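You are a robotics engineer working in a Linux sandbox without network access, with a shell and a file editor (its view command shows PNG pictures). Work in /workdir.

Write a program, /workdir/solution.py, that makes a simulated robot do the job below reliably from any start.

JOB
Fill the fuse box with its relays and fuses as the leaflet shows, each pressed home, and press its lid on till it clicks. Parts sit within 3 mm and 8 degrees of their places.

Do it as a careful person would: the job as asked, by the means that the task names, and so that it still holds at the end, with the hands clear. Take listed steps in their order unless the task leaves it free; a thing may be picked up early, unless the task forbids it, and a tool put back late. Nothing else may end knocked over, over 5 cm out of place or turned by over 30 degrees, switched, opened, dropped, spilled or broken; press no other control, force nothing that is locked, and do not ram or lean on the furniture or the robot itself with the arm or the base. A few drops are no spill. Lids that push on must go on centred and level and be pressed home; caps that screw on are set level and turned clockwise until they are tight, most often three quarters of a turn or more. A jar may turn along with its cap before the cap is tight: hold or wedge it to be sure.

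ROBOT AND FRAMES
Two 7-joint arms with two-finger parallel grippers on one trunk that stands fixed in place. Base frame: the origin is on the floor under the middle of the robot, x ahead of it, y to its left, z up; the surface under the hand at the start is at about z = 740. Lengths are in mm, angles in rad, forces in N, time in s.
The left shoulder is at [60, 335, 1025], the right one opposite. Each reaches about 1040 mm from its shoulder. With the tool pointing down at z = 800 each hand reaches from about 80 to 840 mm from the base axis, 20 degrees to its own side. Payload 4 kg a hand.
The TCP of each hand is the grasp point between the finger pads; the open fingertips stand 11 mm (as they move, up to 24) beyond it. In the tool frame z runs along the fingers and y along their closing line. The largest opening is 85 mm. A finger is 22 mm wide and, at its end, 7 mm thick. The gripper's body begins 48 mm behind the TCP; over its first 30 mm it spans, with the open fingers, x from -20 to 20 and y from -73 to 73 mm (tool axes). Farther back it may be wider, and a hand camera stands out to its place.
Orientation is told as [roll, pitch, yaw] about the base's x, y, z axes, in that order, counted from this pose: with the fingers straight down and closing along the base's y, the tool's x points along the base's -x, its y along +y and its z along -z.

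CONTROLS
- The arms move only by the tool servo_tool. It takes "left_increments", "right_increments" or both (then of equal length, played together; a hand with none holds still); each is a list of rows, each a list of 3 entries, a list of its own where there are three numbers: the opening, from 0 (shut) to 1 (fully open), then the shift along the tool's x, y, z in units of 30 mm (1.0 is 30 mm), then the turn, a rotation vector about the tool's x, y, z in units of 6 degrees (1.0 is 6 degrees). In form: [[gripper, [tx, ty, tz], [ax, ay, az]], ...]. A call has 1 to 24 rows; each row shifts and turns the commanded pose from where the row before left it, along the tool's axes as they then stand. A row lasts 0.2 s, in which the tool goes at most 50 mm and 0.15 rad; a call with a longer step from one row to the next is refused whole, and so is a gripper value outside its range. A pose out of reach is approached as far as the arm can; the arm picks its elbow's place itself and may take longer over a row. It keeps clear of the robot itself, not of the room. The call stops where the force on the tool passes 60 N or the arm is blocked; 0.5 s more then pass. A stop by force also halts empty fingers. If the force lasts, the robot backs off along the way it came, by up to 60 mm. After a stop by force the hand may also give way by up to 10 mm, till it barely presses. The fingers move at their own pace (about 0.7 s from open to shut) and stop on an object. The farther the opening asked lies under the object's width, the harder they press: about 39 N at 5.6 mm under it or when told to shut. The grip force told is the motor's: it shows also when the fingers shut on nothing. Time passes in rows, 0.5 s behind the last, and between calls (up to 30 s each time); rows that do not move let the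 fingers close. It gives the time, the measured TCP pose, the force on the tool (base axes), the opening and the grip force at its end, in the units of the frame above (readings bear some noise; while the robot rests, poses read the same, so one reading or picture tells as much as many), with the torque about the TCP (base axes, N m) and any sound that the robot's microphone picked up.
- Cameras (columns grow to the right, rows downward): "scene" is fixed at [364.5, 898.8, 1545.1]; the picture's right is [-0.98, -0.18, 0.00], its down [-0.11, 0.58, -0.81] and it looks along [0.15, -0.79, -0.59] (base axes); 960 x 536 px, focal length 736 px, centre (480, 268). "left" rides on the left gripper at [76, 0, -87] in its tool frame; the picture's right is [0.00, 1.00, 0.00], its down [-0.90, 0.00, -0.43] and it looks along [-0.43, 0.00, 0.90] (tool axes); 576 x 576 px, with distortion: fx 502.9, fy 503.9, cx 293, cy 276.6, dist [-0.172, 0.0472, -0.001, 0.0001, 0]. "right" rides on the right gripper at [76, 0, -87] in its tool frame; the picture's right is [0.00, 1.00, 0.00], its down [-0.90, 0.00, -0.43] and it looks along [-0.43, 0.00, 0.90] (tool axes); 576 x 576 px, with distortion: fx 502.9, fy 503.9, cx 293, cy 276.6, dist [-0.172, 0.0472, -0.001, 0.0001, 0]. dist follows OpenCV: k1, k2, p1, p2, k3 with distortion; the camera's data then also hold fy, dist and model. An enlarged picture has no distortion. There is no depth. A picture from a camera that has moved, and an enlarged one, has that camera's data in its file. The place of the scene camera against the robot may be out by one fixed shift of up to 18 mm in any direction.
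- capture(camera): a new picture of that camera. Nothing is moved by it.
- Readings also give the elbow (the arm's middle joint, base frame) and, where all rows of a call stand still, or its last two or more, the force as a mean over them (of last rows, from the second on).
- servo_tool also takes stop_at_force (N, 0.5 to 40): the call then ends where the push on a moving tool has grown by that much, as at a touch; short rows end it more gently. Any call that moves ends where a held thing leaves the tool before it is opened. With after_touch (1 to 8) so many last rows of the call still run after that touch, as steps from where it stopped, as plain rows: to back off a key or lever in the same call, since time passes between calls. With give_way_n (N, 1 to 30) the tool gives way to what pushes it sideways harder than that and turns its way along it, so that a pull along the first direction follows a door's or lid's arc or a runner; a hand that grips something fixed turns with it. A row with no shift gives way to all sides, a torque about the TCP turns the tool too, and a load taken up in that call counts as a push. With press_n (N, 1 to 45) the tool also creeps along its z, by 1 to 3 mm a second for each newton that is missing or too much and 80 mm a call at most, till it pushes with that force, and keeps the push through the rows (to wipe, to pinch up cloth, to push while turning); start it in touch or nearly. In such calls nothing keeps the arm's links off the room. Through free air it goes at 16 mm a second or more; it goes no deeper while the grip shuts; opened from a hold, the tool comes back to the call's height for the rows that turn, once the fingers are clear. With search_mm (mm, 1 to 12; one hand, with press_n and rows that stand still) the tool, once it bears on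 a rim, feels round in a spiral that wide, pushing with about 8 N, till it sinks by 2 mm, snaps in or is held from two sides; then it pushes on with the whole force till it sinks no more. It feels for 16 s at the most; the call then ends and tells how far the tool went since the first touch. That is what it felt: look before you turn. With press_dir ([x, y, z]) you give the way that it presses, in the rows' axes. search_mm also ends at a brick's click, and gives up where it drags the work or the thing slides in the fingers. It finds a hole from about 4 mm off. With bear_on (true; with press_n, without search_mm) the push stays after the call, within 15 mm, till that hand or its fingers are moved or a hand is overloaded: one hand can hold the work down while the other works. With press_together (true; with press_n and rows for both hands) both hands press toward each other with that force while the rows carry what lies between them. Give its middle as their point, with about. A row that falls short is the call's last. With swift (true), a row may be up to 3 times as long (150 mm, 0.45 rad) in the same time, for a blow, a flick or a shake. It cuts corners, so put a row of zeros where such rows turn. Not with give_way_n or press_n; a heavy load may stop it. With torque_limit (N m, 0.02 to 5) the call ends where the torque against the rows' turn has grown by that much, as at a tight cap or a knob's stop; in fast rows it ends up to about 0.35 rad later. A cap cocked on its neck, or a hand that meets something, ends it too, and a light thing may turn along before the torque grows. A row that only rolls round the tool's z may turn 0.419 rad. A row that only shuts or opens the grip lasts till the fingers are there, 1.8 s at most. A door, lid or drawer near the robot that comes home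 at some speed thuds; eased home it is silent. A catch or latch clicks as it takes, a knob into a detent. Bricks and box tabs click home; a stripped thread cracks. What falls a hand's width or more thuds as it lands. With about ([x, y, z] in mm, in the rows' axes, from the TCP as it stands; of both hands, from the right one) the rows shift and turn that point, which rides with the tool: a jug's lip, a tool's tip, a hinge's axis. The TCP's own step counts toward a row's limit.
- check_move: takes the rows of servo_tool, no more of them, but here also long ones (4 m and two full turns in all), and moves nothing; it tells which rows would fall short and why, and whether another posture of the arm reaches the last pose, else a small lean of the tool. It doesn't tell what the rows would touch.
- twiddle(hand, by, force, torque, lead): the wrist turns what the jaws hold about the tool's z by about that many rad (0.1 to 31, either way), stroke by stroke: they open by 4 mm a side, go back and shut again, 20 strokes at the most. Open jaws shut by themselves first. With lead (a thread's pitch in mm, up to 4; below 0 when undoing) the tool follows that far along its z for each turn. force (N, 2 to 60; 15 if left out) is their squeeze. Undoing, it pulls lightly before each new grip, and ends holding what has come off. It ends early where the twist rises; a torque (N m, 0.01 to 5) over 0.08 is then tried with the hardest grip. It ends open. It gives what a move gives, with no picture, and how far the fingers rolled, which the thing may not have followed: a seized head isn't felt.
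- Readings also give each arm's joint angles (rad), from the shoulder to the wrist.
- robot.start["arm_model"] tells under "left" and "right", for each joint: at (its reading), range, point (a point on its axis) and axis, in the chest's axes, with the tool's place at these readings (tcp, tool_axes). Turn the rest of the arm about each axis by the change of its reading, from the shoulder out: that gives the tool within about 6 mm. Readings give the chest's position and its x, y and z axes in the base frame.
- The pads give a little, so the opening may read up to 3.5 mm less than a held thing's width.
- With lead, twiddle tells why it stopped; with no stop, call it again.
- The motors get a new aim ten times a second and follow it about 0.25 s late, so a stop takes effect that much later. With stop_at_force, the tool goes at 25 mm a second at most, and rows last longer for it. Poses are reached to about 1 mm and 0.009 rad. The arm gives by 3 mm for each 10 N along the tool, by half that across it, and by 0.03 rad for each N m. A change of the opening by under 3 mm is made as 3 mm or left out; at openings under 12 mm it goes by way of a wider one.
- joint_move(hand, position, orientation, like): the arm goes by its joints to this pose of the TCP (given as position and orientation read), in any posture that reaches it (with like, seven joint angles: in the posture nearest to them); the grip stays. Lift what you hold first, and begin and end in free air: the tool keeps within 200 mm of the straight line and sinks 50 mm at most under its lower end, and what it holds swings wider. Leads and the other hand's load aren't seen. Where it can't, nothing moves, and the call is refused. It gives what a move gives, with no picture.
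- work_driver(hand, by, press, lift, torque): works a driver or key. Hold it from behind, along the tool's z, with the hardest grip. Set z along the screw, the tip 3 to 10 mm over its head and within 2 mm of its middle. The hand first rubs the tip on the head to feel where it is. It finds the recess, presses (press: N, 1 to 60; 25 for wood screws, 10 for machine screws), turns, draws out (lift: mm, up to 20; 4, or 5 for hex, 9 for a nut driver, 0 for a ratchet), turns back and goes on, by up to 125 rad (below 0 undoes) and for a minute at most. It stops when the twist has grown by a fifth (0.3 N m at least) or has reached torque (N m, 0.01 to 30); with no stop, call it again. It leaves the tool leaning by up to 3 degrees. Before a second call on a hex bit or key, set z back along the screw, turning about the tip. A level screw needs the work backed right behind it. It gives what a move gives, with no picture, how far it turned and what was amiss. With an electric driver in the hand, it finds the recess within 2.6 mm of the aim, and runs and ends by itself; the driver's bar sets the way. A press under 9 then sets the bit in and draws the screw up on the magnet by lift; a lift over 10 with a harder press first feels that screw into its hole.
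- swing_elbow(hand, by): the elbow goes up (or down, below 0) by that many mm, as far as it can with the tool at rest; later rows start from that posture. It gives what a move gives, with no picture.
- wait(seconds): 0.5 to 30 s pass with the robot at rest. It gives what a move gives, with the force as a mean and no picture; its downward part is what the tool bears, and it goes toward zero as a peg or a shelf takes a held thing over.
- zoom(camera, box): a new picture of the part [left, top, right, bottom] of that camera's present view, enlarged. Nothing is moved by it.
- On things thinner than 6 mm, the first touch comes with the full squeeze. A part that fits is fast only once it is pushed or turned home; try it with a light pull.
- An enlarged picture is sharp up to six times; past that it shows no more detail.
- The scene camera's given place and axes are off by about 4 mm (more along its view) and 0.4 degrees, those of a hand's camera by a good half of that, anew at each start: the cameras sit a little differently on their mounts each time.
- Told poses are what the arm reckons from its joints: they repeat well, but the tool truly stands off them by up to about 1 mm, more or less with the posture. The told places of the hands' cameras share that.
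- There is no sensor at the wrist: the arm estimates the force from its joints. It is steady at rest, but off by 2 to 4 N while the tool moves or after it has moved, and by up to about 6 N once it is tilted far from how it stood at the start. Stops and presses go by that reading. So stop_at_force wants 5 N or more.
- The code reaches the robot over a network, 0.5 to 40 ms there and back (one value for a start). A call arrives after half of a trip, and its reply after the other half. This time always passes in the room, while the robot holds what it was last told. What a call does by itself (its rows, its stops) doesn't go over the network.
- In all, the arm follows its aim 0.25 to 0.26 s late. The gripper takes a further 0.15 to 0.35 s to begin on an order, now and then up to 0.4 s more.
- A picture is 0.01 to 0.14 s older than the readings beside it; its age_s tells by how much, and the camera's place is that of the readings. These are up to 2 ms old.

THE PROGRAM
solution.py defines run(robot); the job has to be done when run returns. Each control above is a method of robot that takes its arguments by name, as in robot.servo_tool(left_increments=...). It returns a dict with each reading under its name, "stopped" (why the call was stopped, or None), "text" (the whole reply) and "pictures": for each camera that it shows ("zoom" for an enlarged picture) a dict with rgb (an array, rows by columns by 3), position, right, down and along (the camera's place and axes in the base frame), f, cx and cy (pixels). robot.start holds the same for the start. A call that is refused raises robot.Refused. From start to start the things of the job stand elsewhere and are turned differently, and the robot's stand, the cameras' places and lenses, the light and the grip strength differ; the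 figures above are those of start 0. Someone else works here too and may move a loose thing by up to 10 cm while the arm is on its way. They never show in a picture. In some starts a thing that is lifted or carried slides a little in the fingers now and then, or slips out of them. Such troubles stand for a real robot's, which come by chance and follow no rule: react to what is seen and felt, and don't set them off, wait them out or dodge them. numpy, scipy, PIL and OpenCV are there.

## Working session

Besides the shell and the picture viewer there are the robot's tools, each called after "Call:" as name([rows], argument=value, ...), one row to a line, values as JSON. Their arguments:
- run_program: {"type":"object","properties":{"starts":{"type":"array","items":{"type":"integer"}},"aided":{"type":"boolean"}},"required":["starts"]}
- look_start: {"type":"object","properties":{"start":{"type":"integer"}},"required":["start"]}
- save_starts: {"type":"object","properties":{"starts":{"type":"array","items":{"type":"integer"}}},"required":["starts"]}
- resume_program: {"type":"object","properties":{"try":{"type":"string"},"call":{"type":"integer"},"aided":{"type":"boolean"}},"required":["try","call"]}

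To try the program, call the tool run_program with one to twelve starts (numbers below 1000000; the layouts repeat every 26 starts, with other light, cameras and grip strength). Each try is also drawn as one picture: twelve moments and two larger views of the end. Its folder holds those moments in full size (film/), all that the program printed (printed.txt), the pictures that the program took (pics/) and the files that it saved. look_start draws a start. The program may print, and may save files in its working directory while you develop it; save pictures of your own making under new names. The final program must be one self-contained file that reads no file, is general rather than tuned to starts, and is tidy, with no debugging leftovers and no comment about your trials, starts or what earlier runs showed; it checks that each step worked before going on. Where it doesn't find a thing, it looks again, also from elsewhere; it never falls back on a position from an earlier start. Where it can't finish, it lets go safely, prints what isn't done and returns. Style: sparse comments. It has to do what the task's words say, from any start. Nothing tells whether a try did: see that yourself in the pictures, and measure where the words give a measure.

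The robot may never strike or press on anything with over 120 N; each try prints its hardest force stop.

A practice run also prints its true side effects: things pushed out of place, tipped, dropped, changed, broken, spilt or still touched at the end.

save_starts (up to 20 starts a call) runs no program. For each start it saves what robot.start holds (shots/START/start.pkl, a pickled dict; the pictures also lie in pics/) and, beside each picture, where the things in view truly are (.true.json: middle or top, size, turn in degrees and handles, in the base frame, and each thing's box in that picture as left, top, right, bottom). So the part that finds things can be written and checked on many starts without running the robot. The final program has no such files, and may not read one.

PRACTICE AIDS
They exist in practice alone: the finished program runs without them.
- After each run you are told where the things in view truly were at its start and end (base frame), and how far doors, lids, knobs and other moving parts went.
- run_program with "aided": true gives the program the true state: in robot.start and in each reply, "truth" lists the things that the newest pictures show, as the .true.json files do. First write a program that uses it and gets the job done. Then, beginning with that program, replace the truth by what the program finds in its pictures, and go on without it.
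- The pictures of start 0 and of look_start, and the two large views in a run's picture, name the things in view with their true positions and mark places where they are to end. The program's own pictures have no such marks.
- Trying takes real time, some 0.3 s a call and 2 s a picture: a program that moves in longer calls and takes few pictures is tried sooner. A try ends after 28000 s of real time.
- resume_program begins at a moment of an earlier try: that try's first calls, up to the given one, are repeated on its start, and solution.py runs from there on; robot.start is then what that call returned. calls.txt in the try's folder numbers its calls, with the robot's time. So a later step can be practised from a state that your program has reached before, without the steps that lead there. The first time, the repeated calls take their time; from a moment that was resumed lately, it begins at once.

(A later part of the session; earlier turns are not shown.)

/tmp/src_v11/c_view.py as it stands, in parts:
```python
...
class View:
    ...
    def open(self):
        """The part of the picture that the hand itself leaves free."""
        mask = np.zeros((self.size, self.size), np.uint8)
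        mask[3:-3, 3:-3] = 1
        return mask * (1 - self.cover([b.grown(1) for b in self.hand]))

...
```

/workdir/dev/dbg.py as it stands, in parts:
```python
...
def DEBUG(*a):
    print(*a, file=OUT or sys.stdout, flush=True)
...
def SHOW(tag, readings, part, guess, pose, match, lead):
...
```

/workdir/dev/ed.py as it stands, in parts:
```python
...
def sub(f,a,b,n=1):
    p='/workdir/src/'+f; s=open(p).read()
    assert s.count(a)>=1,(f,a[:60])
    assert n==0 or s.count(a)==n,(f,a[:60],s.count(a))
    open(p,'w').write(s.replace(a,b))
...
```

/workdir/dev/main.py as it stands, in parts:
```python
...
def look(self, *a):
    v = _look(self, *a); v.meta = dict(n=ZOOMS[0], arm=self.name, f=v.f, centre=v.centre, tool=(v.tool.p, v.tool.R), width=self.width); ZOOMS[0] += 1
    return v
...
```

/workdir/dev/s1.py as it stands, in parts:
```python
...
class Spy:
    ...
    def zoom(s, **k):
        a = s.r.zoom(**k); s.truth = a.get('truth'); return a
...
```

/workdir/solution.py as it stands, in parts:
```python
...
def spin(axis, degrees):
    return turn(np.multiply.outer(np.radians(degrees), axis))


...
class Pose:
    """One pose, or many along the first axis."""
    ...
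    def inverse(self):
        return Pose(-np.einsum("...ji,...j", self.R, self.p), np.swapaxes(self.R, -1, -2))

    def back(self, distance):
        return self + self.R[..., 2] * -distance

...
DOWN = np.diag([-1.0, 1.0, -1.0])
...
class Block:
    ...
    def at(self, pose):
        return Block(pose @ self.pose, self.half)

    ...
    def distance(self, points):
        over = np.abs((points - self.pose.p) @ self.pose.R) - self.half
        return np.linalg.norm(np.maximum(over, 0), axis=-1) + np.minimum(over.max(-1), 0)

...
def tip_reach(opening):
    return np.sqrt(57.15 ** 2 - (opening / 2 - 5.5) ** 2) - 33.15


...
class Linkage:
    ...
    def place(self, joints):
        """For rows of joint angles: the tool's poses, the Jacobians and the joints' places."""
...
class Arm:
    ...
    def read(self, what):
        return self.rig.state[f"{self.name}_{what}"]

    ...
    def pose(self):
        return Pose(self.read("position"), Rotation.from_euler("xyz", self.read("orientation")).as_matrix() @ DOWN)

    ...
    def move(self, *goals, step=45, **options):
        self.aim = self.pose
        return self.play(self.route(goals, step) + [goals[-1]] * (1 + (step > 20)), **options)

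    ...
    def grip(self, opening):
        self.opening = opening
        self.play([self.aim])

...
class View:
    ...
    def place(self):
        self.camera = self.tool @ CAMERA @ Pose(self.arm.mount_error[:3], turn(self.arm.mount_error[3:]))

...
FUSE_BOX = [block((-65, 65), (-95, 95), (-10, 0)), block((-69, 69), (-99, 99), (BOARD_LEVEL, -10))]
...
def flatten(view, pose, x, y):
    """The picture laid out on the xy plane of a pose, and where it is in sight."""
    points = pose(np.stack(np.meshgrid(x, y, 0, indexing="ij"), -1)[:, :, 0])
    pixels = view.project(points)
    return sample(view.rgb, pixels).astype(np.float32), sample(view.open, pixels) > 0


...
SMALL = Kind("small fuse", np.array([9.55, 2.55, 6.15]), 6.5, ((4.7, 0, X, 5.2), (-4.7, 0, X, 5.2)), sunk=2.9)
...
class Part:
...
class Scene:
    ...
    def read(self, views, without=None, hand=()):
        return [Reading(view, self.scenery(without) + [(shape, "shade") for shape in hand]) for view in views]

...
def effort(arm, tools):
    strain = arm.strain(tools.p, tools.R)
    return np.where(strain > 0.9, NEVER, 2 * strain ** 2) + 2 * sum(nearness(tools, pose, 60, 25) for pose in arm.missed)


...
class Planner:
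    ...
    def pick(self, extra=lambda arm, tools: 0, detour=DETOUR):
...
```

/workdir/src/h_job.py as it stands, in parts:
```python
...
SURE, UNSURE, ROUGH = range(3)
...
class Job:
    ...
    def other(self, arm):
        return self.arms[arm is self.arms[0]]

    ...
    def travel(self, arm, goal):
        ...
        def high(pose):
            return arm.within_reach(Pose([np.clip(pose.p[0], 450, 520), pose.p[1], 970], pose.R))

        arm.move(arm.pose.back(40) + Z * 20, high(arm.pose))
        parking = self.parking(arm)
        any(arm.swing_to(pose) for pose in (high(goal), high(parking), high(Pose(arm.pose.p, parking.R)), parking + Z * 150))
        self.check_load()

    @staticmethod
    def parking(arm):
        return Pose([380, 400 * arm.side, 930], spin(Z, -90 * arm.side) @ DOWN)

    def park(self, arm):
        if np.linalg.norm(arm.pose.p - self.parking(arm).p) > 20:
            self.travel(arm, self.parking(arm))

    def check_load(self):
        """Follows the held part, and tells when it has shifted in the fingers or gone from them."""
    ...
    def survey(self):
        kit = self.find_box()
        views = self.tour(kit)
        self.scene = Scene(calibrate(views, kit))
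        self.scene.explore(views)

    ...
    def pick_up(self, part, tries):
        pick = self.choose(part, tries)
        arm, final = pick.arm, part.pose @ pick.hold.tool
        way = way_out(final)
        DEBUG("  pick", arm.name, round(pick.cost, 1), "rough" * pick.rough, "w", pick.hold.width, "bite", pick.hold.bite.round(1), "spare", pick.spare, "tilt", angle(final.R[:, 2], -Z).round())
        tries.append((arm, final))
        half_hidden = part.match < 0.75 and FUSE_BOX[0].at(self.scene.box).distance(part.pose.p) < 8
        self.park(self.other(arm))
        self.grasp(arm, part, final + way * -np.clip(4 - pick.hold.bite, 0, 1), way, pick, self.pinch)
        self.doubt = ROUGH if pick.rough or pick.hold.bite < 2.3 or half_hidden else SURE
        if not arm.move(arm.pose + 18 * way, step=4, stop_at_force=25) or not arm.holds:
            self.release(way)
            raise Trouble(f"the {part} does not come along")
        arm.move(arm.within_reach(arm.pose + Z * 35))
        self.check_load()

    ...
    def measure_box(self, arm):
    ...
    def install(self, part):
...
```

View /tmp/m.png

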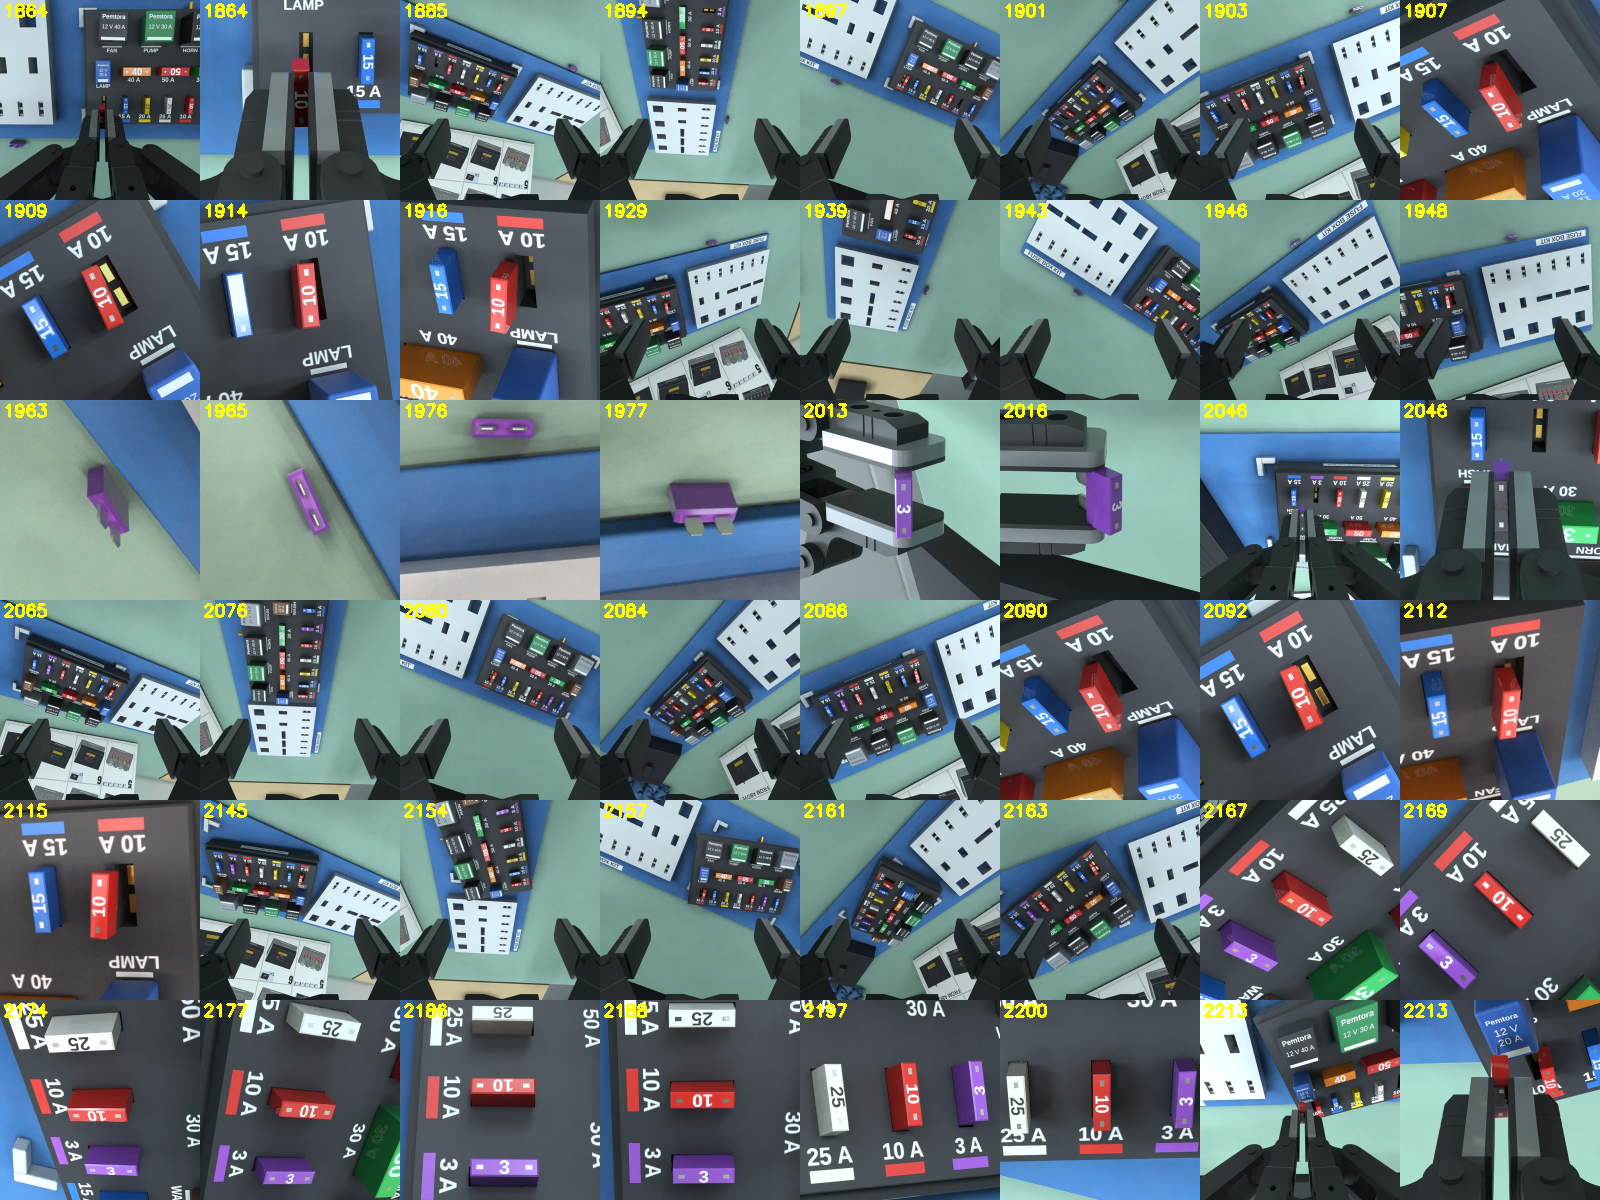

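```bash
cd /workdir; awk '($2>1860 && $2<1886) || ($2>1915 && $2<1930) || ($2>2044 && $2<2066) || ($2>2114 && $2<2146) {printf "%s:%s%s ", $1, $2, ($4=="servo_tool"?"":"-" $4)} END {print ""}' runs/059_start238/calls.txt; grep -h -B3 -A3 "slipped" runs/045_start146/debug.txt runs/043_start124/debug.txt runs/042_start96/debug.txt | grep -A3 -B1 "touch" | cut -c1-170 | head -24; python - <<'E'
import cv2, numpy as np, glob, os
d='runs/059_start238'
fs=sorted(glob.glob(d+'/pics/*zoom.png'),key=lambda f:int(os.path.basename(f).split('_')[0]))
T=[float(l.split()[1]) for l in open(d+'/calls.txt') if 'zoom' in l]
sel=[f for f,t in zip(fs,T) if int(t) in (1864,1907,1916)]
cv2.imwrite('/tmp/m.png',np.hstack([cv2.resize(cv2.imread(f),(380,380),interpolation=cv2.INTER_AREA) for f in sel]))
E
```

```text
878:1862.0-swing_elbow 879:1864.7 880:1864.7-zoom 881:1864.8-zoom 882:1866.2 883:1867.6 884:1869.9 885:1876.3 886:1878.2 887:1883.6 888:1885.0 889:1885.0-zoom 905:1916.2 906:1916.2-zoom 907:1920.2 908:1920.9 909:1922.4 910:1923.5 911:1924.7 912:1926.4 913:1927.5 914:1929.2 915:1929.3-zoom 966:2044.4 967:2046.2 968:2046.2-zoom 969:2046.3-zoom 970:2047.9 971:2049.2 972:2051.8 973:2059.3 974:2060.4 975:2062.2 976:2065.9 977:2065.9-zoom 997:2115.0 998:2115.0-zoom 999:2118.4 1000:2119.2 1001:2120.7 1002:2122.0 1003:2123.3 1004:2125.1 1005:2126.2 1006:2128.7 1007:2134.1 1008:2135.8 1009:2141.2 1010:2145.1 1011:2145.2-zoom 
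   over [ -0.47  -0.1  -13.33] [4.9  2.53 0.96] tilt 0.0 bite 3.1 grip 29.9
   touch -0.7 of 9.4 [0.2, -1.9, -0.1] False
  TROUBLE the blue small fuse has slipped out of the fingers 1305.5 
    candidates [([611.0, -151.0, 787.0], 0.68), ([651.0, -70.0, 751.0], 0.22), ([589.0, -264.0, 790.0], 0.02), ([652.0, -112.0, 797.0], 0.02), ([588.0, -139.0, 789.0], 0.
      free 0.48 flat 0.39 [0. 0.] askew 1.0 dz 0.7
--
   over [ -0.65   0.1  -14.44] [-1.85 -4.17  0.89] tilt 1.0 bite 3.1 grip 25.7
   touch 5.8 of 9.4 [-1.1, -1.6, -0.4] False
   search 6.1 [-1.4, -0.4, 0.9] [ 4.24  4.5  -0.06] : the held thing left the tool; the comma False 1192.7
  TROUBLE the white small fuse has slipped out of the fingers 1194.6 
    candidates [([560.0, -189.0, 789.0], 0.6), ([539.0, -187.0, 789.0], 0.07), ([630.0, -169.0, 786.0], -0.09), ([541.0, -162.0, 786.0], -0.13), ([542.0, -113.0, 791.0], 
--
   over [  0.24  -0.05 -13.17] [-3.03 -0.07  8.66] tilt 0.0 bite 4.1 grip 30.6
   touch 7.0 of 9.4 [0.4, -0.2, 2.4] False
  TROUBLE the yellow small fuse has slipped out of the fingers 1964.1 
    candidates [([610.0, -165.0, 790.0], 0.65), ([587.0, -163.0, 790.0], 0.06), (None, 0.0), (None, 0.0), (None, 0.0)]
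      free 0.77 flat 0.65 [0.01 0.  ] askew 4.0 dz -0.3
```

View /tmp/m.png

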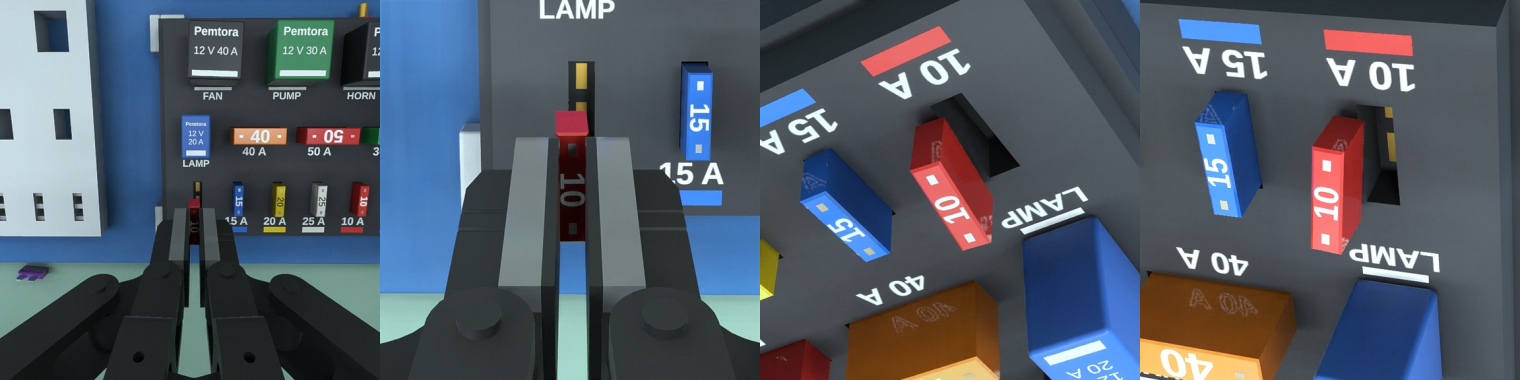

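```bash
cd /workdir; cp -r src /tmp/src_v12; python - <<'E'
exec(open('/workdir/dev/ed.py').read())
sub('h_job.py','''        half_hidden = part.match < 0.75 and FUSE_BOX[0].at(self.scene.box).distance(part.pose.p) < 8
''','''        on_box = FUSE_BOX[0].at(self.scene.box).distance(part.pose.p) < 8
''')
sub('h_job.py','''or pick.hold.bite < 2.3 or half_hidden else SURE
        if not arm.move(arm.pose + 18 * way, step=4, stop_at_force=25) or not arm.holds:
''','''or pick.hold.bite < 2.3 or on_box and part.match < 0.75 else SURE
        caught = on_box and self.lifts_box(arm, part, way)
        if caught or not arm.move(arm.pose + 18 * way, step=4, stop_at_force=25) or not arm.holds:
''')
sub('h_job.py','''    @staticmethod
    def shunned(''','''    def lifts_box(self, arm, part, way):
        """Raises the hand a little; where the fuse box comes up with it, sets it back down and tells so."""
        box, start, before = self.scene.box, arm.pose, arm.look()
        arm.move(start + 7 * way, step=2, stop_at_force=25)
        x, y = (np.arange(max(middle - 40, -half), min(middle + 40, half))
                for middle, half in zip(box.inverse()(part.pose.p)[:2], FUSE_BOX[0].half))
        (first, seen), after = flatten(before, box, x, y), arm.look()
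        stayed, rose = (np.abs(flatten(after, pose, x, y)[0] - first)[seen].sum() for pose in (box, box + (arm.pose.p - start.p)))
        DEBUG("   lifts box?", round(rose / (stayed + 1), 2), seen.sum(), arm.read("ft_force"), arm.pose.p - start.p)
        if rose < 0.8 * stayed:
            arm.move(start, step=2)
        return rose < 0.8 * stayed

    @staticmethod
    def shunned(''')
E
cat > /tmp/h2.py <<'E'

def _run(robot):
    job = Job(robot)
    job.survey()
    scene = job.scene
    smalls = [p for p in scene.parts if p.kind is SMALL and p.pose]
    part = max(smalls, key=lambda p: p.match + 0.1 * abs(p.place[1]) / 75)
    job.install(part)
    DEBUG('seated', part, part.seated, part.place)
    for arm, x, y, yaw, tilt in ((job.rig.right, -38.8, 0, 0, 0), (job.rig.right, -20, -60, 180, 0), (job.rig.right, 20, 40, 90, 15), (job.rig.left, -55, 85, -30, 20), (job.rig.left, -38.8, 50, 180, 0)):
        dummy = Part(SMALL, 'red', pose=scene.box @ Pose([x, y, 3]))
        tool = Pose(scene.box([x, y, 14]), spin(Z, yaw) @ spin(Y, -tilt) @ DOWN).back(tip_reach(5))
        if effort(arm, tool) > 5: DEBUG('skip'); continue
        job.park(job.other(arm)); arm.opening = 5
        job.travel(arm, tool + Z * 30); arm.move(tool, step=6)
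        DEBUG('free', job.lifts_box(arm, dummy, Z))
        arm.move(tool + Z * 50)
    for arm, yaw in ((job.rig.right, 0), (job.rig.left, 180), (job.rig.right, 180)):
        tool = Pose(part.pose(Z * -0.5), spin(Z, yaw) @ DOWN).back(tip_reach(5))
        if effort(arm, tool) > 5: DEBUG('skip'); continue
        job.park(job.other(arm)); arm.opening = 15
        job.travel(arm, tool + Z * 30); arm.grip(15); arm.move(tool, step=4, stop_at_force=8); arm.grip(0)
        DEBUG('fast', arm.width, job.lifts_box(arm, part, Z))
        arm.grip(15); arm.move(tool + Z * 50, step=10)
        job.measure_box(arm)
E
cat src/*.py dev/dbg.py dev/main.py /tmp/h2.py > solution.py; python -c "import ast;ast.parse(open('solution.py').read())"
```

```text
(no output)
```

Call:
run_program(starts=[228])

```text
start 228: the program ran to its end; ended at 302 s after 158 calls; force stops 0; side effects: none; picture: runs/060_start228/film.png
truly, at the start (base frame, mm): black cube relay middle [745.0, -281.0, 754.0], turned -9.0 degrees; green cube relay middle [663.0, 128.0, 772.0], turned -90.0 degrees; black cube relay middle [754.0, -44.0, 754.0], turned 141.0 degrees; grey cube relay middle [733.0, 106.0, 758.0], turned 0.0 degrees; blue slim relay middle [605.0, -24.0, 772.0], turned -90.0 degrees; brown slim relay middle [751.0, -130.0, 748.0], turned 9.0 degrees; large orange fuse middle [350.0, 49.0, 744.0], turned 43.0 degrees; large red fuse middle [496.0, -128.0, 752.0], turned 14.0 degrees; large green fuse middle [513.0, -62.0, 752.0], turned -17.0 degrees; small red fuse middle [512.0, 30.0, 751.0], turned 82.0 degrees; small blue fuse middle [495.0, 0.0, 751.0], turned 162.0 degrees; small yellow fuse middle [500.0, 61.0, 751.0], turned 139.0 degrees;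 small white fuse middle [470.0, 11.0, 743.0], turned 16.0 degrees; small red fuse middle [468.0, -50.0, 743.0], turned -154.0 degrees; small purple fuse middle [459.0, -119.0, 743.0], turned -85.0 degrees; small blue fuse middle [614.0, 178.0, 743.0], turned 5.0 degrees
truly, at the end (base frame, mm): green cube relay middle [663.0, 128.0, 772.0], turned -90.0 degrees; black cube relay middle [754.0, -44.0, 754.0], turned 141.0 degrees; grey cube relay middle [733.0, 106.0, 758.0], turned 0.0 degrees; blue slim relay middle [605.0, -24.0, 772.0], turned -90.0 degrees; brown slim relay middle [751.0, -130.0, 748.0], turned 9.0 degrees; large orange fuse middle [350.0, 49.0, 744.0], turned 43.0 degrees; large red fuse middle [496.0, -128.0, 752.0], turned 14.0 degrees; large green fuse middle [513.0, -62.0, 752.0], turned -17.0 degrees; small red fuse middle [513.0, 30.0, 751.0], turned 82.0 degrees; small blue fuse middle [495.0, 0.0, 751.0], turned 162.0 degrees; small yellow fuse middle [501.0, 61.0, 751.0], turned 139.0 degrees; small white fuse middle [470.0, 11.0, 743.0], turned 16.0 degrees; small red fuse middle [561.0, -115.0, 786.0], turned -90.0 degrees; small purple fuse middle [459.0, -119.0, 743.0], turned -85.0 degrees; small blue fuse middle [614.0, 178.0, 743.0], turned 5.0 degrees; fuse box lid middle [664.0, -426.0, 775.0], turned -138.0 degrees
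```

```bash
cd /workdir; d=$(ls -d runs/* | tail -1); sed -n '/^seated/,$p' $d/debug.txt | cut -c1-160
```

```text
seated red small fuse True (-38.8, 75)
   lifts box? 2.6 3034 [-1.7, 0.6, 0.0] [0.1 0.4 7.1]
free False
   lifts box? 2.76 3807 [-0.8, 0.4, -0.7] [0.4 0.5 6.9]
free False
   lifts box? 1.95 4660 [-2.2, 0.0, -0.3] [ 0.3 -0.4  7.5]
free False
   lifts box? 6.13 804 [-0.6, -1.7, -1.7] [-0.1 -0.5  7.3]
free False
   lifts box? 4.17 4120 [0.9, -2.8, -1.2] [-0.6 -0.4  7.9]
free False
   lifts box? 1.09 1756 [-1.5, 2.1, -1.3] [0.1 0.1 5.6]
fast 5.2 False
    heard pop 263.2
   box [ 0.21  0.61 -0.08] [ 0.38  0.53 -2.22] 0.5
   lifts box? 4.3 2649 [-0.7, -1.8, -2.8] [-0.9  0.4  3.9]
fast 0.0 False
   box [-0.02 -0.1   0.29] [ 0.45  0.81 -4.16] 0.62
   lifts box? 2.58 2584 [0.9, 0.3, 0.2] [-0.4 -0.5  3.7]
fast 0.0 False
   box [-0.11  0.64 -0.03] [ 0.6   0.83 -3.56] 0.63
END 302.4 cpu 33.36764476 rss 291
```

```bash
cd /workdir; ls; ls src dev; grep -n "lifts_box" -A32 src/h_job.py | head -120; cat dev/fin.py
```

```text
dev
pics
runs
shots
solution.py
src
start0
tools_sheet.py
view
dev:
all.sh
ba0.py
base0.py
base1.py
brief.sh
c1.py
cal.py
dbg.py
e1.py
e10.py
e2.py
e3.py
e4.py
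e5.py
e6.py
e7.py
e8.py
e9.py
ed.py
fin.py
g1.py
g2.py
ins.sh
j1.py
k1.py
lib.py
lidmk.sh
m1.py
m2.py
main.py
mk.sh
obs0.pkl
own1.py
p1.py
q1.py
q2.py
q3.py
r1.py
r2.py
rv.py
s1.py
sheet.py
snap.py
sol0.pkl
stub.py
t_lid.py
t_res.py
t_stuck.py
t_stuck2.py
t_sunk.py
t_survey.py
truth.py
unused.py

src:
a_geometry.py
b_arm.py
c_view.py
d_box.py
e_parts.py
f_scene.py
g_plan.py
h_job.py
286:        caught = on_box and self.lifts_box(arm, part, way)
287-        if caught or not arm.move(arm.pose + 18 * way, step=4, stop_at_force=25) or not arm.holds:
288-            self.release(way)
289-            raise Trouble(f"the {part} does not come along")
290-        arm.move(arm.within_reach(arm.pose + Z * 35))
291-        self.check_load()
292-
293:    def lifts_box(self, arm, part, way):
294-        """Raises the hand a little; where the fuse box comes up with it, sets it back down and tells so."""
295-        box, start, before = self.scene.box, arm.pose, arm.look()
296-        arm.move(start + 7 * way, step=2, stop_at_force=25)
297-        x, y = (np.arange(max(middle - 40, -half), min(middle + 40, half))
298-                for middle, half in zip(box.inverse()(part.pose.p)[:2], FUSE_BOX[0].half))
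299-        (first, seen), after = flatten(before, box, x, y), arm.look()
300-        stayed, rose = (np.abs(flatten(after, pose, x, y)[0] - first)[seen].sum() for pose in (box, box + (arm.pose.p - start.p)))
301-        DEBUG("   lifts box?", round(rose / (stayed + 1), 2), seen.sum(), arm.read("ft_force"), arm.pose.p - start.p)
302-        if rose < 0.8 * stayed:
303-            arm.move(start, step=2)
304-        return rose < 0.8 * stayed
305-
306-    @staticmethod
307-    def shunned(tries, arm, tools):
308-        """A cost for holds like those that have failed."""
309-        return sum(nearness(tools, pose, 4, 20) for hand, pose in tries if hand is arm)
310-
311-    @staticmethod
312-    def pinch(part, pick):
313-        """Closes the more gently the less the pads bite on, as a hard squeeze would shoot the part out."""
314-        arm, hold = pick.arm, pick.hold
315-        firm = hold.width < 7 or hold.bite > 4.5 and not pick.rough
316-        arm.grip(0 if firm else max(hold.width - max(0.06 * hold.bite * part.kind.radius, 1.3), 0))
317-        while arm.opening > max(hold.width - (12 if pick.rough else 2), 0) and not arm.holds:
318-            arm.grip(max(arm.opening - 3.2, 0))
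319-
320-    def grasp(self, arm, part, final, way, pick, close=None):
321-        """Closes a hand on the part; where it does not grip, the hand draws back."""
322-        hold = pick.hold
323-        arm.opening = hold.opening(pick.spare)
324-        self.travel(arm, final + 32 * way)
325-        arm.grip(arm.opening)
import glob,re,ast,subprocess
s=''.join(open(f).read() for f in sorted(glob.glob('/workdir/src/*.py')))
s=''.join(l for l in s.splitlines(True) if not re.match(r'\s*(if not arrived: )?(DEBUG|SHOW)\(',l))
for a,b in [("        before = arm.pose.p - final.p - depth * way\n",""),
 ('reached, force, stopped = arm.pose, arm.read("ft_force"), self.rig.state["stopped"]','reached = arm.pose'),
 ("        pose, match, lead = self.scene.refine(readings, part, part.pose, between_pads(arm.pose, part.pose, 0.6)","        pose, match, _ = self.scene.refine(readings, part, part.pose, between_pads(arm.pose, part.pose, 0.6)")]:
    assert s.count(a)==1,a
    s=s.replace(a,b)
assert 'DEBUG' not in s and 'SHOW' not in s
ast.parse(s); open('/workdir/solution.py','w').write(s)
print(len(s.splitlines()),'lines; longest',max(map(len,s.splitlines())))
print(subprocess.run('python -m pyflakes /workdir/solution.py',shell=True,capture_output=True,text=True))
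```

```bash
cd /workdir; python - <<'E'
exec(open('/workdir/dev/ed.py').read())
sub('h_job.py',"""        if rose < 0.8 * stayed:
            arm.move(start, step=2)
        return rose < 0.8 * stayed
""","""        if rose < stayed:
            arm.move(start, step=2)
        return rose < stayed
""")
E
python dev/fin.py; python dev/unused.py; grep -c "DEBUG\|SHOW\|truth\|open(" solution.py; cp solution.py /tmp/final_v3.py; cp -r src /tmp/src_v13; diff /tmp/final_v2.py solution.py; python -c "import solution"
```

```text
2074 lines; longest 133
CompletedProcess(args='python -m pyflakes /workdir/solution.py', returncode=1, stdout='', stderr='
python3.13: No module named pyflakes\n')
unused def run
unused global UNSURE
undefined set()
1
1756c1756
<         half_hidden = part.match < 0.75 and FUSE_BOX[0].at(self.scene.box).distance(part.pose.p) < 8
---
>         on_box = FUSE_BOX[0].at(self.scene.box).distance(part.pose.p) < 8
1759,1760c1759,1761
<         self.doubt = ROUGH if pick.rough or pick.hold.bite < 2.3 or half_hidden else SURE
<         if not arm.move(arm.pose + 18 * way, step=4, stop_at_force=25) or not arm.holds:
---
>         self.doubt = ROUGH if pick.rough or pick.hold.bite < 2.3 or on_box and part.match < 0.75 else SURE
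>         caught = on_box and self.lifts_box(arm, part, way)
>         if caught or not arm.move(arm.pose + 18 * way, step=4, stop_at_force=25) or not arm.holds:
1764a1766,1777
> 
>     def lifts_box(self, arm, part, way):
>         """Raises the hand a little; where the fuse box comes up with it, sets it back down and tells so."""
>         box, start, before = self.scene.box, arm.pose, arm.look()
>         arm.move(start + 7 * way, step=2, stop_at_force=25)
>         x, y = (np.arange(max(middle - 40, -half), min(middle + 40, half))
>                 for middle, half in zip(box.inverse()(part.pose.p)[:2], FUSE_BOX[0].half))
>         (first, seen), after = flatten(before, box, x, y), arm.look()
>         stayed, rose = (np.abs(flatten(after, pose, x, y)[0] - first)[seen].sum() for pose in (box, box + (arm.pose.p - start.p)))
>         if rose < stayed:
>             arm.move(start, step=2)
>         return rose < stayed
```

```bash
cd /workdir; grep -n "UNSURE\|SURE\b" solution.py; grep -n "#" solution.py | head -40; sed -n 1,25p solution.py; grep -n "print(" solution.py
```

```text
1490:SURE, UNSURE, ROUGH = range(3)
1520:        self.doubt = SURE
1759:        self.doubt = ROUGH if pick.rough or pick.hold.bite < 2.3 or on_box and part.match < 0.75 else SURE
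1871:        self.doubt = SURE
15:# ---------------------------------------------------------------- geometry
159:# ---------------------------------------------------------------- arms
357:        way = unit(0.3 * self.pose.R[:, 2] - Z)  # the arm gives more along the tool than across it
409:# ---------------------------------------------------------------- pictures
519:# ---------------------------------------------------------------- the kit
521:# Kit frame: the middle of the fuse box's top, x to the rear. Rectangles are given by middle and size.
649:# ---------------------------------------------------------------- the parts
704:# The leaflet's steps: kind, colour and place on the fuse box.
731:# ---------------------------------------------------------------- colours
733:# Colour (the table's green is 1), the usual spread of its shading, the share in deep shade and the share in glare.
806:# ---------------------------------------------------------------- finding a part's pose
966:# ---------------------------------------------------------------- the scene
1240:# ---------------------------------------------------------------- holds and plans
1485:# ---------------------------------------------------------------- the job
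1489:# How well it is known how the part sits in the fingers.
1491:# Survey views: place in the kit's frame, azimuth, incline and distance.
1498:# To search: the middles of the table's stretches, and the azimuths, inclines and distances of the views of each.
1525:    # ---- moving
1613:    # ---- looking
1734:    # ---- handling
"""Fills the fuse box with its relays and fuses and presses its lid on."""
import itertools
from contextlib import suppress
from dataclasses import dataclass, field
from functools import cache, cached_property, partial

import cv2
import numpy as np
from scipy import ndimage
from scipy.spatial.transform import Rotation

X, Y, Z = np.eye(3)


# ---------------------------------------------------------------- geometry

def unit(v):
    v = np.asarray(v, float)
    return v / np.maximum(np.linalg.norm(v, axis=-1, keepdims=True), 1e-12)


def turn(vector):
    return Rotation.from_rotvec(vector).as_matrix()


2069:        print(f"Stopped: {trouble}.")
2074:        print("Not done:", ", ".join(undone))
```

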